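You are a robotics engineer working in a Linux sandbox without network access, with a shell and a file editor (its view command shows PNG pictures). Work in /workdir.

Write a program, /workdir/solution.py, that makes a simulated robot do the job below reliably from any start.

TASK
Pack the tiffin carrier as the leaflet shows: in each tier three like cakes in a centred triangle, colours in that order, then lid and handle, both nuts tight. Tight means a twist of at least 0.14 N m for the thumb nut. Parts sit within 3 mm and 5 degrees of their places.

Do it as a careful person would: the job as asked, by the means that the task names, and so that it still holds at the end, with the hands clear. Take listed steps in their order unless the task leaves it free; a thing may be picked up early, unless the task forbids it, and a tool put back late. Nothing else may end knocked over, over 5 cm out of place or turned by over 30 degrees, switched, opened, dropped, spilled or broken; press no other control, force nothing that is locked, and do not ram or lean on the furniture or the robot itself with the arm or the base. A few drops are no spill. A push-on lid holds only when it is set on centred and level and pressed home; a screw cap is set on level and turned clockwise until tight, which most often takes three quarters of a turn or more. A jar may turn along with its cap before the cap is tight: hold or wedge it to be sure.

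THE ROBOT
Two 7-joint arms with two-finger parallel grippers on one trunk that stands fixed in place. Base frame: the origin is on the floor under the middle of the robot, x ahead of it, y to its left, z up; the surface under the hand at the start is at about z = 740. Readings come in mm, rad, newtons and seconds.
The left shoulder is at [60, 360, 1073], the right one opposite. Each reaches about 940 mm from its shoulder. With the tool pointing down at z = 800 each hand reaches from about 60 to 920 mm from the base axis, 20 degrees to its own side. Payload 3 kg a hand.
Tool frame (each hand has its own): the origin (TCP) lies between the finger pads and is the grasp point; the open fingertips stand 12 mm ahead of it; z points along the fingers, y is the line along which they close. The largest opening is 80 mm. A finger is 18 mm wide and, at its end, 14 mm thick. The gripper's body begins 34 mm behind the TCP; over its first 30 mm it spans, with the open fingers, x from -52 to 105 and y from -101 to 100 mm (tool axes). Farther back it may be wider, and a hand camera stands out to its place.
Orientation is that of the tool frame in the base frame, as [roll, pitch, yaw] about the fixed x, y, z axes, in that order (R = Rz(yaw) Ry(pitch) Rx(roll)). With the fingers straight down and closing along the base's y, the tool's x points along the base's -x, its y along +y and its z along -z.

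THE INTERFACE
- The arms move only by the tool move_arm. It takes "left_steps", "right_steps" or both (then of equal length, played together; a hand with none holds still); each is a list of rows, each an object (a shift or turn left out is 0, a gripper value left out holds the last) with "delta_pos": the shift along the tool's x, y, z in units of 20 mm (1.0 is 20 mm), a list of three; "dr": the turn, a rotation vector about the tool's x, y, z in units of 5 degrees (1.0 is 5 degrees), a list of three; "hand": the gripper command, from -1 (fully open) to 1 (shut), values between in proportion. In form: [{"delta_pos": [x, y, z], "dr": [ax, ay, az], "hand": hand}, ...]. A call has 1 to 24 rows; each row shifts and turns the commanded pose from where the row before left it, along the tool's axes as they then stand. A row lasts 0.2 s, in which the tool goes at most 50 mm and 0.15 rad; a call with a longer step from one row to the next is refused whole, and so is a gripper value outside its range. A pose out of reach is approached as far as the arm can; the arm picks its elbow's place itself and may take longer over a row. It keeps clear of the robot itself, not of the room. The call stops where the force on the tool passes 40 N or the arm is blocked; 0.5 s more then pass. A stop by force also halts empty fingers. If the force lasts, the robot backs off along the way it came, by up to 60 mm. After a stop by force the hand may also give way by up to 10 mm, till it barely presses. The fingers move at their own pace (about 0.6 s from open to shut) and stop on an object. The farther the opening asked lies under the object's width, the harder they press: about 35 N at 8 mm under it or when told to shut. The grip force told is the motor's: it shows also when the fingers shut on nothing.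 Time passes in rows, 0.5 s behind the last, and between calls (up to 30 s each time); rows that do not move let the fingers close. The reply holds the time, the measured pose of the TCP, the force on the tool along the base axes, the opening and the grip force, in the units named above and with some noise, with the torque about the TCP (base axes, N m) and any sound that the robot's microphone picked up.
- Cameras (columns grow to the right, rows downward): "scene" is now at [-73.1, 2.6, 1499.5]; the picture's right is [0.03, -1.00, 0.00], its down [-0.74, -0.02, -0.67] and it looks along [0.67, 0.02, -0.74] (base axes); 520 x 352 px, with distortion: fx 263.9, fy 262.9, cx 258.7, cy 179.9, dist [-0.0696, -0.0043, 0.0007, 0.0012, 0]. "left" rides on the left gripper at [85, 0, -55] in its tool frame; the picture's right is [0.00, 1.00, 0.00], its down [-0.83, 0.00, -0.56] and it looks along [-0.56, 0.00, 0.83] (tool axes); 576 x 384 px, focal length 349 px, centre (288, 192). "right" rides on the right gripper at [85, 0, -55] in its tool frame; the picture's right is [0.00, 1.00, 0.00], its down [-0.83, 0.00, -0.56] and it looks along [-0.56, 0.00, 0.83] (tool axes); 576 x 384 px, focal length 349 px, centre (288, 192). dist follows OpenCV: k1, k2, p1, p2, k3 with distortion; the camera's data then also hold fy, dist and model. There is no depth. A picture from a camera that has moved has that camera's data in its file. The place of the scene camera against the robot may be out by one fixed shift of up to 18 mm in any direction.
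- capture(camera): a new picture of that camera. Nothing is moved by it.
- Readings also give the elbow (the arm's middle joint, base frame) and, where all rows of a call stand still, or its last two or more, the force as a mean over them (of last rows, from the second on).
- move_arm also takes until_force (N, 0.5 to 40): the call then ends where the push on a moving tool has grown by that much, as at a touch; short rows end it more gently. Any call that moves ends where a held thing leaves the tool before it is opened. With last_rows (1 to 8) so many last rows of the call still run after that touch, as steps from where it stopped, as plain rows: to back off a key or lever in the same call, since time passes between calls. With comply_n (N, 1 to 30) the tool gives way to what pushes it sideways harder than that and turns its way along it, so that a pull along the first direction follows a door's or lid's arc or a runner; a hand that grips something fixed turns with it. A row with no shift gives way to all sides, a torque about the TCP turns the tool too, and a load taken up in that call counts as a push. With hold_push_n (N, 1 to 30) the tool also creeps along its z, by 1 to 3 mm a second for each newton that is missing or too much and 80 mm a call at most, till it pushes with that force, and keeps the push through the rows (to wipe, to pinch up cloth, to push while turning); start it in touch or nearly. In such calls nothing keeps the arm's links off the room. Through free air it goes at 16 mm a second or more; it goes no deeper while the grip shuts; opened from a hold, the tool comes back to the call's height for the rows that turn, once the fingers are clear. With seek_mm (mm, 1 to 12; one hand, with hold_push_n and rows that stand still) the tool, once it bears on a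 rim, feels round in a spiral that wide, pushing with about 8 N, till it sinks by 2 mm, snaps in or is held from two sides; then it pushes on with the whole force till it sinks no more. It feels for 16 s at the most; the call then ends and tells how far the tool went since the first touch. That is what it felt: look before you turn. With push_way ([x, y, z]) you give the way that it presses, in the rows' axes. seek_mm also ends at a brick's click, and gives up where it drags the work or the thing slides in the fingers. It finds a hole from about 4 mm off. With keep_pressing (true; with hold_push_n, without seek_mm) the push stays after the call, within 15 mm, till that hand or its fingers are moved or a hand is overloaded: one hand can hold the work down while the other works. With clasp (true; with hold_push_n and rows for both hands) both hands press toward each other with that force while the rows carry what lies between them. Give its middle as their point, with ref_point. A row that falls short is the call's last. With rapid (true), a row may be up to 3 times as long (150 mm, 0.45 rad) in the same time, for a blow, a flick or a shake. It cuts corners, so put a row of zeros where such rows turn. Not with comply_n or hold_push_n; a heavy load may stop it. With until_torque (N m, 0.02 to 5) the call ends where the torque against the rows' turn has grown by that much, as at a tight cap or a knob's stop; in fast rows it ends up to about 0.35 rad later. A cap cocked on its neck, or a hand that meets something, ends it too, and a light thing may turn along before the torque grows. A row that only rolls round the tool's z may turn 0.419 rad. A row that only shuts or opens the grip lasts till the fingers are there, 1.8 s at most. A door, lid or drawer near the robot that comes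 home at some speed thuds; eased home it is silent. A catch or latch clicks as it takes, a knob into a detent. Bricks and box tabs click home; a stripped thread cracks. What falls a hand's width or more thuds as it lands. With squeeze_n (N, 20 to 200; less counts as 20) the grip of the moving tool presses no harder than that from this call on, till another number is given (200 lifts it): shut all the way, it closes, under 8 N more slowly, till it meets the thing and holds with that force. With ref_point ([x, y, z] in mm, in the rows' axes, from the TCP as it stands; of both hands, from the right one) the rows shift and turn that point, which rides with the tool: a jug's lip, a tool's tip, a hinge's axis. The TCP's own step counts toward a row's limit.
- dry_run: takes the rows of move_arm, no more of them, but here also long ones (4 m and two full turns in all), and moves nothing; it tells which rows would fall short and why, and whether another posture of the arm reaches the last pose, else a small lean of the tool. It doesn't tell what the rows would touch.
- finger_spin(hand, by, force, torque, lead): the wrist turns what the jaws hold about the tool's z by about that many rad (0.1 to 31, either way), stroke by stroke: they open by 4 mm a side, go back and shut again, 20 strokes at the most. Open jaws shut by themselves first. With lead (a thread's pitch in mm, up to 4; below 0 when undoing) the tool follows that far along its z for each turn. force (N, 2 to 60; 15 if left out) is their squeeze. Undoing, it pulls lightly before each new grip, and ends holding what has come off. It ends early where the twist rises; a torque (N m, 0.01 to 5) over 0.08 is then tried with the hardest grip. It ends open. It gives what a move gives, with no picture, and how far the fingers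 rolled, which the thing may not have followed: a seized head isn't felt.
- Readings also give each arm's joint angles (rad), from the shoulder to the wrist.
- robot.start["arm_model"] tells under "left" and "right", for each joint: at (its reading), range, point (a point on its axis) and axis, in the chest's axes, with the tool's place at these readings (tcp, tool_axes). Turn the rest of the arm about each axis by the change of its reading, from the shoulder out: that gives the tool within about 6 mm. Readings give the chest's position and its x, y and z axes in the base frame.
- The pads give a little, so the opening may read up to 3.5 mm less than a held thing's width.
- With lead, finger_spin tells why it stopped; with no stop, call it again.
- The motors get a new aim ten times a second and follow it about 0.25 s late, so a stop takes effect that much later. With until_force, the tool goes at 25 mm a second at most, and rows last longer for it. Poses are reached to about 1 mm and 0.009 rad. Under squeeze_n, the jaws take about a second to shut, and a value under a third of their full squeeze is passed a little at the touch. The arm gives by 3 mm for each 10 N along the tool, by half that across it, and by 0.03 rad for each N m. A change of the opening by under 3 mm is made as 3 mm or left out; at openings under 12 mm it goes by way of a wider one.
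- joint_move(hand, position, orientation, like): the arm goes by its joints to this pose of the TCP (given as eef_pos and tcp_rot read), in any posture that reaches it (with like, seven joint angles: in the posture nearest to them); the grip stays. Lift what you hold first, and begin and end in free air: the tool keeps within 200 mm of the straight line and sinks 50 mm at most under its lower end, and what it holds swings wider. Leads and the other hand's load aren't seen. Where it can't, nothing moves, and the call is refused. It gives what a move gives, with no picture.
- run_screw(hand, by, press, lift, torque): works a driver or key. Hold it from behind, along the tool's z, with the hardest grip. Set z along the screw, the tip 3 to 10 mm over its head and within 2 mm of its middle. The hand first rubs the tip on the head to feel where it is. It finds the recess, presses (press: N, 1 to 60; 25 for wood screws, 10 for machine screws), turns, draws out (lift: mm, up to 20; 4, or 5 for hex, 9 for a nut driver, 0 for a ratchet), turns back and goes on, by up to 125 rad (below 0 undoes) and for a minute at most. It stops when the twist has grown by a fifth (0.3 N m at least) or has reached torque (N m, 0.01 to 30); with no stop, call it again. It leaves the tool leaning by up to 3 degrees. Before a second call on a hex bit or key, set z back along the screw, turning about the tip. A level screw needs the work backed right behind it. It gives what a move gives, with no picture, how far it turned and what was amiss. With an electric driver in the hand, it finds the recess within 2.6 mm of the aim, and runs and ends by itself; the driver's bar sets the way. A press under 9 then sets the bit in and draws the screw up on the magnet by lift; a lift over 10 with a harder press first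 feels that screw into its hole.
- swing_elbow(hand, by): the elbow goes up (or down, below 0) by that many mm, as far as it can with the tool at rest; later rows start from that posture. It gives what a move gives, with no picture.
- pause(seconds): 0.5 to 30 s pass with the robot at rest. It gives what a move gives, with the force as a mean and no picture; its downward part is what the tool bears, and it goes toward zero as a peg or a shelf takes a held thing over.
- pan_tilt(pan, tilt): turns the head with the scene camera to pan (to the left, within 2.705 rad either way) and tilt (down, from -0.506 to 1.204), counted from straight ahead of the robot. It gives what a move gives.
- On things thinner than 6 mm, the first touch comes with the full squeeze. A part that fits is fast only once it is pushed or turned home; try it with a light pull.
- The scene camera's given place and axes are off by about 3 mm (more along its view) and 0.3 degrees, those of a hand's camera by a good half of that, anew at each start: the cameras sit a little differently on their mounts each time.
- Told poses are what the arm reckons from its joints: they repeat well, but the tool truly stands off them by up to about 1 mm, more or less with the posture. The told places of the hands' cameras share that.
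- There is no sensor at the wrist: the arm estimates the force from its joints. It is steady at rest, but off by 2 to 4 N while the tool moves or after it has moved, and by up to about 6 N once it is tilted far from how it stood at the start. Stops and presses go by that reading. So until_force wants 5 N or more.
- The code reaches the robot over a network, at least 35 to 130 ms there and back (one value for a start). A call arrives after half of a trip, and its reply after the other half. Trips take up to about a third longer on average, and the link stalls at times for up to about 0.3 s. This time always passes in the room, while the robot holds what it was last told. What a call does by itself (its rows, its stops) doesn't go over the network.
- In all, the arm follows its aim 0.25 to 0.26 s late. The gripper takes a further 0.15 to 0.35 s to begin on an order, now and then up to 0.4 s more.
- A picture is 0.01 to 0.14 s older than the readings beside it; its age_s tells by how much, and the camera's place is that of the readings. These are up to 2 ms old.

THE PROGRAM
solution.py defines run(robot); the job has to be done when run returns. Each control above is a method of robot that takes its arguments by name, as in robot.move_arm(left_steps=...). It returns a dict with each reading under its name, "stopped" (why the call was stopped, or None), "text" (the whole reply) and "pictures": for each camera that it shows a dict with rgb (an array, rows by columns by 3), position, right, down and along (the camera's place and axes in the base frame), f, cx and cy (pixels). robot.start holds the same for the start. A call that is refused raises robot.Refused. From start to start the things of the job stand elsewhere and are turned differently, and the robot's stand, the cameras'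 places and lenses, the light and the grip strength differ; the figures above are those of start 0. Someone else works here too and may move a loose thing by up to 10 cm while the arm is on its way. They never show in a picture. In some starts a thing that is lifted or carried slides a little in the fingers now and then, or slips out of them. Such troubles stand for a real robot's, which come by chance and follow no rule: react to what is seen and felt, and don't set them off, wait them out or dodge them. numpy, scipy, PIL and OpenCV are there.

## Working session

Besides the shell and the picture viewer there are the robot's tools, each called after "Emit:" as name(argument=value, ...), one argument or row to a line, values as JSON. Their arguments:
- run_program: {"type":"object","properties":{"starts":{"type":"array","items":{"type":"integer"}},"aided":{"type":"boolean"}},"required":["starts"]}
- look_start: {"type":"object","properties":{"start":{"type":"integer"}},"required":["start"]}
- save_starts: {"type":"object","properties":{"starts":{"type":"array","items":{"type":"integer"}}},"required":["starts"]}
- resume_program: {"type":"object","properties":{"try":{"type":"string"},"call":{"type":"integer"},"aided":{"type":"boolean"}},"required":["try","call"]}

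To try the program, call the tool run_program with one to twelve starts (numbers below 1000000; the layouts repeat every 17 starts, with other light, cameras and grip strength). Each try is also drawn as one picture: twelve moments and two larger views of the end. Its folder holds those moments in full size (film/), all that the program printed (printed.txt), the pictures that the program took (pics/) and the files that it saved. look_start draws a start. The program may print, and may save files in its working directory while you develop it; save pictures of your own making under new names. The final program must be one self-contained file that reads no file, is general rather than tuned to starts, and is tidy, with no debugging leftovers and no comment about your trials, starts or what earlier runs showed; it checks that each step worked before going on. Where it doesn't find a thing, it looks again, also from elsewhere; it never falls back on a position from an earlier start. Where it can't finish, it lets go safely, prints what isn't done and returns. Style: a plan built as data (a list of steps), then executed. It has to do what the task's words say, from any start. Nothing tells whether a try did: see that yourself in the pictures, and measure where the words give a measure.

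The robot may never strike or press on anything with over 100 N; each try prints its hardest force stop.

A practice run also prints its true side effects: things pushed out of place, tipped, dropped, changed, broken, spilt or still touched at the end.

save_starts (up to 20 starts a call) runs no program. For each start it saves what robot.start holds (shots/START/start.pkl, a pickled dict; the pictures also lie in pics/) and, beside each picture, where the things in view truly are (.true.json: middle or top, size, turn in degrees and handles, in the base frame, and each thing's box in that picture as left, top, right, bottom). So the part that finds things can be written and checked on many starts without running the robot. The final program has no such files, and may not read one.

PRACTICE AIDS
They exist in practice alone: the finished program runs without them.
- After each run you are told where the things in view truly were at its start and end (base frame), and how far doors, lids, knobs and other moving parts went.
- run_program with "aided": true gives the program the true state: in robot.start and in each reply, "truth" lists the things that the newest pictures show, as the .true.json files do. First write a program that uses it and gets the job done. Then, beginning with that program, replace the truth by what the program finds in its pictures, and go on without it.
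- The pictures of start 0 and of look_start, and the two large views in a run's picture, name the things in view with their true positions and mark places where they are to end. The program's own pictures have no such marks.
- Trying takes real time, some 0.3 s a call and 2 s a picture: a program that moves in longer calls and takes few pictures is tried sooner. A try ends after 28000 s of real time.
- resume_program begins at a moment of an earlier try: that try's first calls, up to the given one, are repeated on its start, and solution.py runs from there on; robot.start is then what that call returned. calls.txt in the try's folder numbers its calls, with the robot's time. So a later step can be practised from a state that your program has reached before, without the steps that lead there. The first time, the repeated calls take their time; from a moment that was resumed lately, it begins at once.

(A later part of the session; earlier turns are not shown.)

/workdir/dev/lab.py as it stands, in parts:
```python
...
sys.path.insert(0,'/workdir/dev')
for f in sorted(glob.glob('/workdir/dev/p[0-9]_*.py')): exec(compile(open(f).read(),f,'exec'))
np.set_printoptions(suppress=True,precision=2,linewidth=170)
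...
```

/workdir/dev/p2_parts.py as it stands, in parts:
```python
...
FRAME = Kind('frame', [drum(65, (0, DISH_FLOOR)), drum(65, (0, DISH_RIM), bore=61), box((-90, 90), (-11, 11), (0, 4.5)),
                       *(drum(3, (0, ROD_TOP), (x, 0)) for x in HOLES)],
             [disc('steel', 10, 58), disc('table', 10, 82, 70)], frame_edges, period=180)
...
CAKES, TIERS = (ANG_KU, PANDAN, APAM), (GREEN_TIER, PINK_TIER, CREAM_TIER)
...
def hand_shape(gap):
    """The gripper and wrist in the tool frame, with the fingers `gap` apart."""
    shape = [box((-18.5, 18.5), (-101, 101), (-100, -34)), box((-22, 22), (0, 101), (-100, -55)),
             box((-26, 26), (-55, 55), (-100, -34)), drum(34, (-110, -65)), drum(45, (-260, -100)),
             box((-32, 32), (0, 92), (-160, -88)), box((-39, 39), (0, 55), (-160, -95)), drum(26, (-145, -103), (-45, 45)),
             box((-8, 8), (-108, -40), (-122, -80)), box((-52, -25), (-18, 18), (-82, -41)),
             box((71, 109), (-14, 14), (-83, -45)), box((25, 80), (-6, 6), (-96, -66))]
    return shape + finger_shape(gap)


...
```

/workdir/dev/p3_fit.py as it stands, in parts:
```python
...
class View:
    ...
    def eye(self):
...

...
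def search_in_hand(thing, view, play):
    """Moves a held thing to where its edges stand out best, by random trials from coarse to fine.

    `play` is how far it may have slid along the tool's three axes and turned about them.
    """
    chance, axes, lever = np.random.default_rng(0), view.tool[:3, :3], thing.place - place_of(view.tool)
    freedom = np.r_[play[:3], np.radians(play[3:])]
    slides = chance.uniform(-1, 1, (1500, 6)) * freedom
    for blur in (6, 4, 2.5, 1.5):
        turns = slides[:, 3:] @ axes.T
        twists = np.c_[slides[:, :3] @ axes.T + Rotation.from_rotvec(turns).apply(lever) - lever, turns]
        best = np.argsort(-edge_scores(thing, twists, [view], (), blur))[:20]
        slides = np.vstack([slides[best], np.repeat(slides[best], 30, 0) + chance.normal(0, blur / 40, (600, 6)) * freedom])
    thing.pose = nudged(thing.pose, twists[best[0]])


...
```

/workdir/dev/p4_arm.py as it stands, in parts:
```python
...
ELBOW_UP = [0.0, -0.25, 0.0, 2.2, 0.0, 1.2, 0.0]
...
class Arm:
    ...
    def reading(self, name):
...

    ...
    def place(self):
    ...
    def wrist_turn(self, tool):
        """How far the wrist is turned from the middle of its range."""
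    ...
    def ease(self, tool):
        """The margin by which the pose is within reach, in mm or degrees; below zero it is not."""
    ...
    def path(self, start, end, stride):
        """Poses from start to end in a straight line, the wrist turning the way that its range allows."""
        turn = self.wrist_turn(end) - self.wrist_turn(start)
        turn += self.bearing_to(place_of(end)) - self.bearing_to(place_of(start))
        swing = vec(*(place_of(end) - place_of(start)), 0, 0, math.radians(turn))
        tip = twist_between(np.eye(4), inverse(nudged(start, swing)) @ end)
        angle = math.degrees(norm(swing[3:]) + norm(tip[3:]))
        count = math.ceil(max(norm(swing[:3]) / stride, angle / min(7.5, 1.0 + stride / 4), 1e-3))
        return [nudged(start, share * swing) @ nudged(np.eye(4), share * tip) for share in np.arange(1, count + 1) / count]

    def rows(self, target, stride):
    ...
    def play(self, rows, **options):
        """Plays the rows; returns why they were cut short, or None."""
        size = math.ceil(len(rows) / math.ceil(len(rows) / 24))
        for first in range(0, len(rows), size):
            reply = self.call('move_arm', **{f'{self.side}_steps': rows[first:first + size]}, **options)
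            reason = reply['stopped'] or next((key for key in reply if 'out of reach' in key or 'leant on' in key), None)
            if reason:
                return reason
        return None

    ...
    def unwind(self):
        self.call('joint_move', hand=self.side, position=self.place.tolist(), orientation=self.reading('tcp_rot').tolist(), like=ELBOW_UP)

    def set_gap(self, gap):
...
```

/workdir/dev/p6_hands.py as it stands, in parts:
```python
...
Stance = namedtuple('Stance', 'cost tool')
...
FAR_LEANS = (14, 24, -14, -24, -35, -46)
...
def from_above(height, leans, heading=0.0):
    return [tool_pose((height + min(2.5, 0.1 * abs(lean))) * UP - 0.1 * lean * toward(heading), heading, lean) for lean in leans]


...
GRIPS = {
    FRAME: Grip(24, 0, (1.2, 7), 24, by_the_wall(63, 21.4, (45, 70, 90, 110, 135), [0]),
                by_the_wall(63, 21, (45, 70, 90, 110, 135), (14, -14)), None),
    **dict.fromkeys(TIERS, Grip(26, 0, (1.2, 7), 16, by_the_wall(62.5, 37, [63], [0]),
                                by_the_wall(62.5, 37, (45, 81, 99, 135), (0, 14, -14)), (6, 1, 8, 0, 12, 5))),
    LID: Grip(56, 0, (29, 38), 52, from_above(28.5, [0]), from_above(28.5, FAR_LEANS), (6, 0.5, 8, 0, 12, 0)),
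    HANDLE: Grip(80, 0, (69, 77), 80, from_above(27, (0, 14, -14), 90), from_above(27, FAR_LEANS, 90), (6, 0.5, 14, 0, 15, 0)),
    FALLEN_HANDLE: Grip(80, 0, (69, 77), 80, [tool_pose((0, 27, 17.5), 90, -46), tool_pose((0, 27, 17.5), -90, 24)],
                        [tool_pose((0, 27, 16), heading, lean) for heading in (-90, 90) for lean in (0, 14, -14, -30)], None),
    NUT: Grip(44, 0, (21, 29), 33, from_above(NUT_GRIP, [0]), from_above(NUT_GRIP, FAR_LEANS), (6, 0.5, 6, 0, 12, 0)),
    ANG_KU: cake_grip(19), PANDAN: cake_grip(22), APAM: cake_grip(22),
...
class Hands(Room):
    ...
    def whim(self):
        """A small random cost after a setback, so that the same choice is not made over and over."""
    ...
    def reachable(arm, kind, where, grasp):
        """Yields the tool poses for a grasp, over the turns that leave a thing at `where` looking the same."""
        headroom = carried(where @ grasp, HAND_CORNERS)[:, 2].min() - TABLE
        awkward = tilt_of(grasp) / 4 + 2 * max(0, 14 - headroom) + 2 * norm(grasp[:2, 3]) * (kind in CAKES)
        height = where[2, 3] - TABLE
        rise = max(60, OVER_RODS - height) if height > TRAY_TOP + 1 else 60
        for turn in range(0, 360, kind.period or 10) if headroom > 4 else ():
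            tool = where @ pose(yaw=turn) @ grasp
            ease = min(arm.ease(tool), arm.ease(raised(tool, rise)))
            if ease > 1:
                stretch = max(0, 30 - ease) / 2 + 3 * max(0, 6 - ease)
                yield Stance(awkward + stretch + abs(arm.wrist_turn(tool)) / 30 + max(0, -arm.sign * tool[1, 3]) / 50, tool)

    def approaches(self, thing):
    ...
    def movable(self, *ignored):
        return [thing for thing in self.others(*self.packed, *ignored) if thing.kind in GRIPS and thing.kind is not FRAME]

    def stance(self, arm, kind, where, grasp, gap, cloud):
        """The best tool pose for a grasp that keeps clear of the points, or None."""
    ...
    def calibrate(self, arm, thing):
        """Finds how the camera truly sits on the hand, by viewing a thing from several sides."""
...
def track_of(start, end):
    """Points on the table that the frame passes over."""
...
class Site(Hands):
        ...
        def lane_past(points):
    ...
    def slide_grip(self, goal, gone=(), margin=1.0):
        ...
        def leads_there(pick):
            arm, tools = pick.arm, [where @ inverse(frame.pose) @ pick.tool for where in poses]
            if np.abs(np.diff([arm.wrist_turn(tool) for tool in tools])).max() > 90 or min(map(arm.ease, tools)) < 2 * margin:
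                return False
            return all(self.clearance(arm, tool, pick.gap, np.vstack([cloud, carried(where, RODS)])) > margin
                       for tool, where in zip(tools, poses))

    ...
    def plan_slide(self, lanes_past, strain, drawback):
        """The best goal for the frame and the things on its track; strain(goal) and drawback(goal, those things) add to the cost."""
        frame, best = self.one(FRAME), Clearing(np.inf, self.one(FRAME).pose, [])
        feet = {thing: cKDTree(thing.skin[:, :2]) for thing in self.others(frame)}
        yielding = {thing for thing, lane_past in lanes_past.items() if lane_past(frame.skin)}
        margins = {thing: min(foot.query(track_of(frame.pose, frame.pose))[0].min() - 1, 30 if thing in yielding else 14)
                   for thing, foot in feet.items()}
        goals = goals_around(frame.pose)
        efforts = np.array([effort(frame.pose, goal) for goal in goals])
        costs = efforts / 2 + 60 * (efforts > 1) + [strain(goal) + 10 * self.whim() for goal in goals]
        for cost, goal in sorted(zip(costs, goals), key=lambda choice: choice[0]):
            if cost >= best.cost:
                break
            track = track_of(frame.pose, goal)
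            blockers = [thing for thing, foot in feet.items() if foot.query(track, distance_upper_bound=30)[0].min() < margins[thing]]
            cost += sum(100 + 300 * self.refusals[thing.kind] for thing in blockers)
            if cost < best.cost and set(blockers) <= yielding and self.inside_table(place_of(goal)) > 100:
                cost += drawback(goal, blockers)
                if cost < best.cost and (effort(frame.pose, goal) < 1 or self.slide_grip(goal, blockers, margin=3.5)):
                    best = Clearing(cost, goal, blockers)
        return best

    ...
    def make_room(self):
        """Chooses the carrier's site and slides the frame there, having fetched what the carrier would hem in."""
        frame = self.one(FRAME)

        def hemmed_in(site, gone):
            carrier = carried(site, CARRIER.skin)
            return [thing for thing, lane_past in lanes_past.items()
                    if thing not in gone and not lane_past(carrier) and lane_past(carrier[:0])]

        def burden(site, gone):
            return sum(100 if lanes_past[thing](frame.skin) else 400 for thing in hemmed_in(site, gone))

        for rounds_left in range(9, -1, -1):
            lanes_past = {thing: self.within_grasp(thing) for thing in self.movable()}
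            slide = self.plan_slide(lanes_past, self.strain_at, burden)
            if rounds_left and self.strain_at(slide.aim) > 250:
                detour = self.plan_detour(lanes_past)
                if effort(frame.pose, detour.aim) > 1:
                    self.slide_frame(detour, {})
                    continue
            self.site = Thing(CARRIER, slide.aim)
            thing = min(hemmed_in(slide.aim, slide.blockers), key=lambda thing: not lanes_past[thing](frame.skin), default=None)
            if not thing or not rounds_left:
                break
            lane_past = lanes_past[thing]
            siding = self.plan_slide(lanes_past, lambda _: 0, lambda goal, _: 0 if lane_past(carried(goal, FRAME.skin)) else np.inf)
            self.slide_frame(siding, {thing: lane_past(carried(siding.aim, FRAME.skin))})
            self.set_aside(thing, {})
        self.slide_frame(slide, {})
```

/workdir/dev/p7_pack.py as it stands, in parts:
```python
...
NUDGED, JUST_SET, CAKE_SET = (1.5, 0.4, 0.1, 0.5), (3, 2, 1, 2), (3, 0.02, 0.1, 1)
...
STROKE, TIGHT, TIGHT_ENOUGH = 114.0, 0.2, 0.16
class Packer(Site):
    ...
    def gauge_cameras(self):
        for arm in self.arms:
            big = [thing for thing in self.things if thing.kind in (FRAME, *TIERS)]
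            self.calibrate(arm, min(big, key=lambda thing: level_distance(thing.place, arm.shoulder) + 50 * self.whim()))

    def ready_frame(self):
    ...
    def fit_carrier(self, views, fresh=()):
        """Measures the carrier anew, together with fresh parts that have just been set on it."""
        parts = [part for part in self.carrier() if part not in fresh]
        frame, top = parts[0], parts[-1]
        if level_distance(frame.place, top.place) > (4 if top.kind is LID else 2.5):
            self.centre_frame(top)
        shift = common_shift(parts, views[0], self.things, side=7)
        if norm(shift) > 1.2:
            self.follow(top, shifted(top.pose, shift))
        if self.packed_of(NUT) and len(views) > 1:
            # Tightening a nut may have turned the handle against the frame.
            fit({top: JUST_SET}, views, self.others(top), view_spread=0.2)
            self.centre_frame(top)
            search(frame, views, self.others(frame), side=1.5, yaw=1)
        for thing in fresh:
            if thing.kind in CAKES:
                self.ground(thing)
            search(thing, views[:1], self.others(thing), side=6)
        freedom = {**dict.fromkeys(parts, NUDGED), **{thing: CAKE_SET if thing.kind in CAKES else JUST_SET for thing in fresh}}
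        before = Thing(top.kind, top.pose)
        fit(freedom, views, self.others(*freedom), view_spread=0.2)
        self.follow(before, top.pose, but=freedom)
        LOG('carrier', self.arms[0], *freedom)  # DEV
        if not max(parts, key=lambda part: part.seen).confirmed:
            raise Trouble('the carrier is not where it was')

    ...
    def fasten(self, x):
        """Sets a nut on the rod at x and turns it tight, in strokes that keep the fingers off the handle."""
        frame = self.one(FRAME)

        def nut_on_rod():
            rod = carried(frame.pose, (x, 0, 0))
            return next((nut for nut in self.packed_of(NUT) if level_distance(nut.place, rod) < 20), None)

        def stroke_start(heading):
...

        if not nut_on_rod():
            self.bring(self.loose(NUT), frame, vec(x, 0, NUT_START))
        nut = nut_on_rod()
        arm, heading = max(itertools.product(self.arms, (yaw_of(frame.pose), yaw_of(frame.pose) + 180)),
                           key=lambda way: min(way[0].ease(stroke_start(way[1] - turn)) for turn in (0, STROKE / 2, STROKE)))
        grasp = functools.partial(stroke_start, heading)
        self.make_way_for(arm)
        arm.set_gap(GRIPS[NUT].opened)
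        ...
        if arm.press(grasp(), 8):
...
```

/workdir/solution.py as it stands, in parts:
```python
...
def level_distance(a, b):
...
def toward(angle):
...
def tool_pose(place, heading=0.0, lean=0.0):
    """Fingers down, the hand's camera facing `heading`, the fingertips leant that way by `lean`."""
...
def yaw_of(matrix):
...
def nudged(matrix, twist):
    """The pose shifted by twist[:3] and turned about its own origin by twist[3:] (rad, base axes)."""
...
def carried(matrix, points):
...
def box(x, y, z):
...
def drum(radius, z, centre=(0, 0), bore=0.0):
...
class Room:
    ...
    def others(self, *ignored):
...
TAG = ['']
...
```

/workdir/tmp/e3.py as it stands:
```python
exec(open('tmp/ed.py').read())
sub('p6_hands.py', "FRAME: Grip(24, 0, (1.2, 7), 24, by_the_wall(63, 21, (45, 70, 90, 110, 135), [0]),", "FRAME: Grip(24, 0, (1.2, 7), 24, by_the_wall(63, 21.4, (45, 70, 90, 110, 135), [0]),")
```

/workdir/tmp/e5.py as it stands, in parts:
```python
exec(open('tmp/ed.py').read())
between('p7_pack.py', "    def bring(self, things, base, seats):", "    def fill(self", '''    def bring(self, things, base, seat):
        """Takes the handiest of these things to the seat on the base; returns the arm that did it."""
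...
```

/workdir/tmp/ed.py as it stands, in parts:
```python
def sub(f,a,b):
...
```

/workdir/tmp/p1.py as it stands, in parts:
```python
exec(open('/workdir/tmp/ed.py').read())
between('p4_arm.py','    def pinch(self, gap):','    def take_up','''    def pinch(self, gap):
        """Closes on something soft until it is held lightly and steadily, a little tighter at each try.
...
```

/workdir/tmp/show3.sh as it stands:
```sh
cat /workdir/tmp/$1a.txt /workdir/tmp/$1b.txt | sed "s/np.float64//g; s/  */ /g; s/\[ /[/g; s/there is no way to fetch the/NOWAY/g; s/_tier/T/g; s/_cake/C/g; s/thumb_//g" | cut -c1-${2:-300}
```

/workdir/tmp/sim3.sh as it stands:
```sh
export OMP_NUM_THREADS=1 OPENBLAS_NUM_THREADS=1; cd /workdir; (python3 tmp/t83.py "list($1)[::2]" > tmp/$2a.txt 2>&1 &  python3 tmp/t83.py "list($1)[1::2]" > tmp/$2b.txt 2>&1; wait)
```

```bash
cd /workdir; cat > tmp/e6.py <<'EOF'
exec(open('tmp/ed.py').read())
sub('p2_parts.py', """box((-39, 39), (0, 55), (-160, -95)), drum(26, (-145, -103), (-45, 45)),
             box((-8, 8), (-108, -40), (-122, -80)), box((-52, -25), (-18, 18), (-82, -41)),
             box((71, 109), (-14, 14), (-83, -45)), box((25, 80), (-6, 6), (-96, -66))]""",
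"""box((-39, 39), (0, 55), (-160, -95)),
             drum(26, (-145, -103), (-45, 45)), box((-8, 8), (-108, -40), (-122, -80)),
             box((-52, -25), (-18, 18), (-82, -41)), box((71, 109), (-14, 14), (-83, -45)),
             box((25, 80), (-6, 6), (-96, -66))]""")
sub('p3_fit.py', """        slides = np.vstack([slides[best], np.repeat(slides[best], 30, 0) + chance.normal(0, blur / 40, (600, 6)) * freedom])
""", """        variations = chance.normal(0, blur / 40, (600, 6)) * freedom
        slides = np.vstack([slides[best], np.repeat(slides[best], 30, 0) + variations])
""")
sub('p4_arm.py', """        return [nudged(start, share * swing) @ nudged(np.eye(4), share * tip) for share in np.arange(1, count + 1) / count]
""", """        shares = np.arange(1, count + 1) / count
        return [nudged(start, share * swing) @ nudged(np.eye(4), share * tip) for share in shares]
""")
sub('p4_arm.py', """            reason = reply['stopped'] or next((key for key in reply if 'out of reach' in key or 'leant on' in key), None)
""", """            warnings = (key for key in reply if 'out of reach' in key or 'leant on' in key)
            reason = reply['stopped'] or next(warnings, None)
""")
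sub('p4_arm.py', """position=self.place.tolist(), orientation=self.reading('tcp_rot').tolist(), like=ELBOW_UP)""",
"""position=self.place.tolist(),
                  orientation=self.reading('tcp_rot').tolist(), like=ELBOW_UP)""")
sub('p6_hands.py', """- 0.1 * lean * toward(heading), heading, lean) for lean in leans]""", """- 0.1 * lean * toward(heading), heading, lean)
            for lean in leans]""")
sub('p6_hands.py', """from_above(27, FAR_LEANS, 90), (6, 0.5, 14, 0, 15, 0)),""", """from_above(27, FAR_LEANS, 90),
                 (6, 0.5, 14, 0, 15, 0)),""")
sub('p6_hands.py', """                        [tool_pose((0, 27, 16), heading, lean) for heading in (-90, 90) for lean in (0, 14, -14, -30)], None),""",
"""                        [tool_pose((0, 27, 16), heading, lean) for heading in (-90, 90) for lean in (0, 14, -14, -30)],
                        None),""")
sub('p6_hands.py', """                yield Stance(awkward + stretch + abs(arm.wrist_turn(tool)) / 30 + max(0, -arm.sign * tool[1, 3]) / 50, tool)
""", """                crossing = max(0, -arm.sign * tool[1, 3]) / 50
                yield Stance(awkward + stretch + abs(arm.wrist_turn(tool)) / 30 + crossing, tool)
""")
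sub('p6_hands.py', """        return [thing for thing in self.others(*self.packed, *ignored) if thing.kind in GRIPS and thing.kind is not FRAME]
""", """        return [thing for thing in self.others(*self.packed, *ignored)
                if thing.kind in GRIPS and thing.kind is not FRAME]
""")
sub('p6_hands.py', """            if np.abs(np.diff([arm.wrist_turn(tool) for tool in tools])).max() > 90 or min(map(arm.ease, tools)) < 2 * margin:
""", """            wrist_flips = np.abs(np.diff([arm.wrist_turn(tool) for tool in tools])).max() > 90
            if wrist_flips or min(map(arm.ease, tools)) < 2 * margin:
""")
sub('p6_hands.py', '''        """The best goal for the frame and the things on its track; strain(goal) and drawback(goal, those things) add to the cost."""
''', '''        """The best goal for the frame, with the things on its track.

        strain(goal) and drawback(goal, those things) add to the cost of the slide itself.
        """
''')
sub('p6_hands.py', """        margins = {thing: min(foot.query(track_of(frame.pose, frame.pose))[0].min() - 1, 30 if thing in yielding else 14)
""", """        standing = track_of(frame.pose, frame.pose)
        margins = {thing: min(foot.query(standing)[0].min() - 1, 30 if thing in yielding else 14)
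""")
sub('p6_hands.py', """            blockers = [thing for thing, foot in feet.items() if foot.query(track, distance_upper_bound=30)[0].min() < margins[thing]]
""", """            blockers = [thing for thing, foot in feet.items()
                        if foot.query(track, distance_upper_bound=30)[0].min() < margins[thing]]
""")
sub('p6_hands.py', """            thing = min(hemmed_in(slide.aim, slide.blockers), key=lambda thing: not lanes_past[thing](frame.skin), default=None)
""", """            trapped = hemmed_in(slide.aim, slide.blockers)
            thing = min(trapped, key=lambda thing: not lanes_past[thing](frame.skin), default=None)
""")
sub('p6_hands.py', """            siding = self.plan_slide(lanes_past, lambda _: 0, lambda goal, _: 0 if lane_past(carried(goal, FRAME.skin)) else np.inf)
""", """            siding = self.plan_slide(lanes_past, lambda _: 0,
                                     lambda goal, _: 0 if lane_past(carried(goal, FRAME.skin)) else np.inf)
""")
sub('p7_pack.py', """            self.calibrate(arm, min(big, key=lambda thing: level_distance(thing.place, arm.shoulder) + 50 * self.whim()))
""", """            nearest = min(big, key=lambda thing: level_distance(thing.place, arm.shoulder) + 50 * self.whim())
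            self.calibrate(arm, nearest)
""")
sub('p7_pack.py', """        freedom = {**dict.fromkeys(parts, NUDGED), **{thing: CAKE_SET if thing.kind in CAKES else JUST_SET for thing in fresh}}
""", """        freedom = dict.fromkeys(parts, NUDGED)
        freedom.update({thing: CAKE_SET if thing.kind in CAKES else JUST_SET for thing in fresh})
""")
sub('p7_pack.py', """        if not nut_on_rod():
""", """        def stroke_ease(way):
            return min(way[0].ease(stroke_start(way[1] - turn)) for turn in (0, STROKE / 2, STROKE))

        if not nut_on_rod():
""")
sub('p7_pack.py', """        arm, heading = max(itertools.product(self.arms, (yaw_of(frame.pose), yaw_of(frame.pose) + 180)),
                           key=lambda way: min(way[0].ease(stroke_start(way[1] - turn)) for turn in (0, STROKE / 2, STROKE)))
""", """        headings = yaw_of(frame.pose), yaw_of(frame.pose) + 180
        arm, heading = max(itertools.product(self.arms, headings), key=stroke_ease)
""")
EOF
python3 tmp/e6.py
cat > dev/final.py <<'EOF'
"""Builds the final solution.py from the modules and checks it for leftovers."""
import ast, glob, re, sys, collections
text = ''.join(open(f).read() for f in sorted(glob.glob('/workdir/dev/p[0-9]_*.py')))
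text = ''.join(l for l in text.splitlines(True) if not l.rstrip().endswith('# DEV'))
text = re.sub(r'\n{4,}', '\n\n\n', text).rstrip() + '\n'
text = re.sub(r'\n+(# -{10,} .*)\n', r'\n\n\n\1\n', text)
text = re.sub(r'(import Rotation)\n+', r'\1\n\n\n', text)
tree = ast.parse(text)
words = collections.Counter(re.findall(r'[A-Za-z_]\w*', text))
names = {n.name for n in ast.walk(tree) if isinstance(n, (ast.FunctionDef, ast.ClassDef))} | {n.id for n in ast.walk(tree) if isinstance(n, ast.Name)} | {n.attr for n in ast.walk(tree) if isinstance(n, ast.Attribute) and isinstance(n.ctx, ast.Store)} | {n.arg for n in ast.walk(tree) if isinstance(n, ast.arg)}
import builtins
print('once:', sorted(n for n in names if words[n] == 1 and not hasattr(builtins, n)))
for f in ast.walk(tree):
    if isinstance(f, ast.FunctionDef):
        loads = {n.id for n in ast.walk(f) if isinstance(n, ast.Name) and isinstance(n.ctx, ast.Load)}
        stores = {n.id for n in ast.walk(f) if isinstance(n, ast.Name) and isinstance(n.ctx, ast.Store)} | {a.arg for a in f.args.args}
        if stores - loads - {'_', 'self'}: print('unused in', f.name, stores - loads - {'_', 'self'})
print('lines', text.count('\n'), 'long', [i + 1 for i, l in enumerate(text.split('\n')) if len(l) > 120], 'leftovers', re.findall(r'LOG|DEV|note\(|TAG|open\(|pickle|truth', text))
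open(sys.argv[1], 'w').write(text)
EOF
python3 dev/final.py tmp/final.py; sh dev/build.sh full.py; timeout 500 sh tmp/sim3.sh "[(k,0) for k in range(17)]" s40; sh tmp/show3.sh s40 170
```

```text
once: []
unused in fallen_handle_edges {'eye'}
lines 1962 long [] leftovers []
(0, 0) ok 1213s cpu 32s site [644 103] strain 47 nut[743 -331]>[700 -99] nut[858 352]>[760 360]
(2, 0) ok 1348s cpu 38s site [616 10] strain 0 handle[576 -10]>[740 420] SLIDE[616 10]+0 nut[793 -150]>[719 -379] redC[818 -46]>[800 -100] nut[861 336]>[760 340]
(4, 0) ok 1531s cpu 45s site [555 -6] strain 0 redC[502 62]>[740 380] handle[567 36]>[580 340] SLIDE[555 -6]+0 redC[514 -456]>[539 -540] greenC[831 15]>[719 139] yellowC[
(6, 0) ok 1324s cpu 31s site [678 45] strain 0 SLIDE[678 45]-45 greenC[672 -446]>[759 -440] nut[880 468]>[760 439] nut[869 -296]>[759 -360]
(8, 0) ok 1302s cpu 42s site [650 -10] strain 0 redC[796 64]>[740 200] yellowC[652 -165]>[719 199]
(10, 0) ok 1392s cpu 36s site [691 0] strain 0 redC[485 -265]>[700 220] greenC[555 -468]>[539 -540] yellowC[491 -99]>[500 -59]
(12, 0) ok 1330s cpu 28s site [652 74] strain 0 handle[590 118]>[600 440] SLIDE[652 74]+0 redC[700 -310]>[659 -500] nut[890 -63]>[780 -179]
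(14, 0) ok 1306s cpu 27s site [702 3] strain 0 pinkT[749 -127]>[600 360] SLIDE[702 3]+0 greenC[611 -274]>[679 219]
(16, 0) ok 1313s cpu 39s site [585 39] strain 0 SLIDE[585 39]+0 greenC[540 -289]>[639 -179] yellowC[399 -397]>[640 -180]
(1, 0) ok 1253s cpu 33s site [627 89] strain 0 SLIDE[627 89]+0 greenC[794 -43]>[720 -119]
(3, 0) ok 1588s cpu 98s site [660 70] strain 0 greenT[809 325]>[720 400] SLIDE[800 190]+0 greenC[871 22]>[719 279] SLIDE[820 30]+0 nut[896 168]>[819 240] handle[614 94]>[
(5, 0) ok 1223s cpu 42s site [652 118] strain 172 nut[771 -8]>[739 320]
(7, 0) ok 1280s cpu 39s site [669 36] strain 0 SLIDE[669 36]+0 yellowC[498 -399]>[440 -19] nut[658 -343]>[620 -180]
(9, 0) ok 1519s cpu 115s site [615 122] strain 0 lid[574 363]>[579 399] SLIDE[695 222]+45 pinkT[788 -79]>[540 699] nut[876 101]>[740 -19] handle[559 164]>[540 519] SLIDE[
(11, 0) ok 1411s cpu 73s site [641 -38] strain 0 SLIDE[641 -38]+0 redC[447 -285]>[720 199] yellowC[608 -327]>[459 -100] nut[749 -52]>[739 -279] nut[642 124]>[600 180]
(13, 0) ok 1236s cpu 41s site [611 130] strain 0 handle[587 142]>[740 459] SLIDE[611 130]+45
(15, 0) ok 1499s cpu 39s site [680 40] strain 0 handle[623 51]>[640 339] SLIDE[680 40]+0 pinkT[839 -274]>[819 -320] redC[861 -105]>[760 -220] greenC[711 -460]>[720 -539] 
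```

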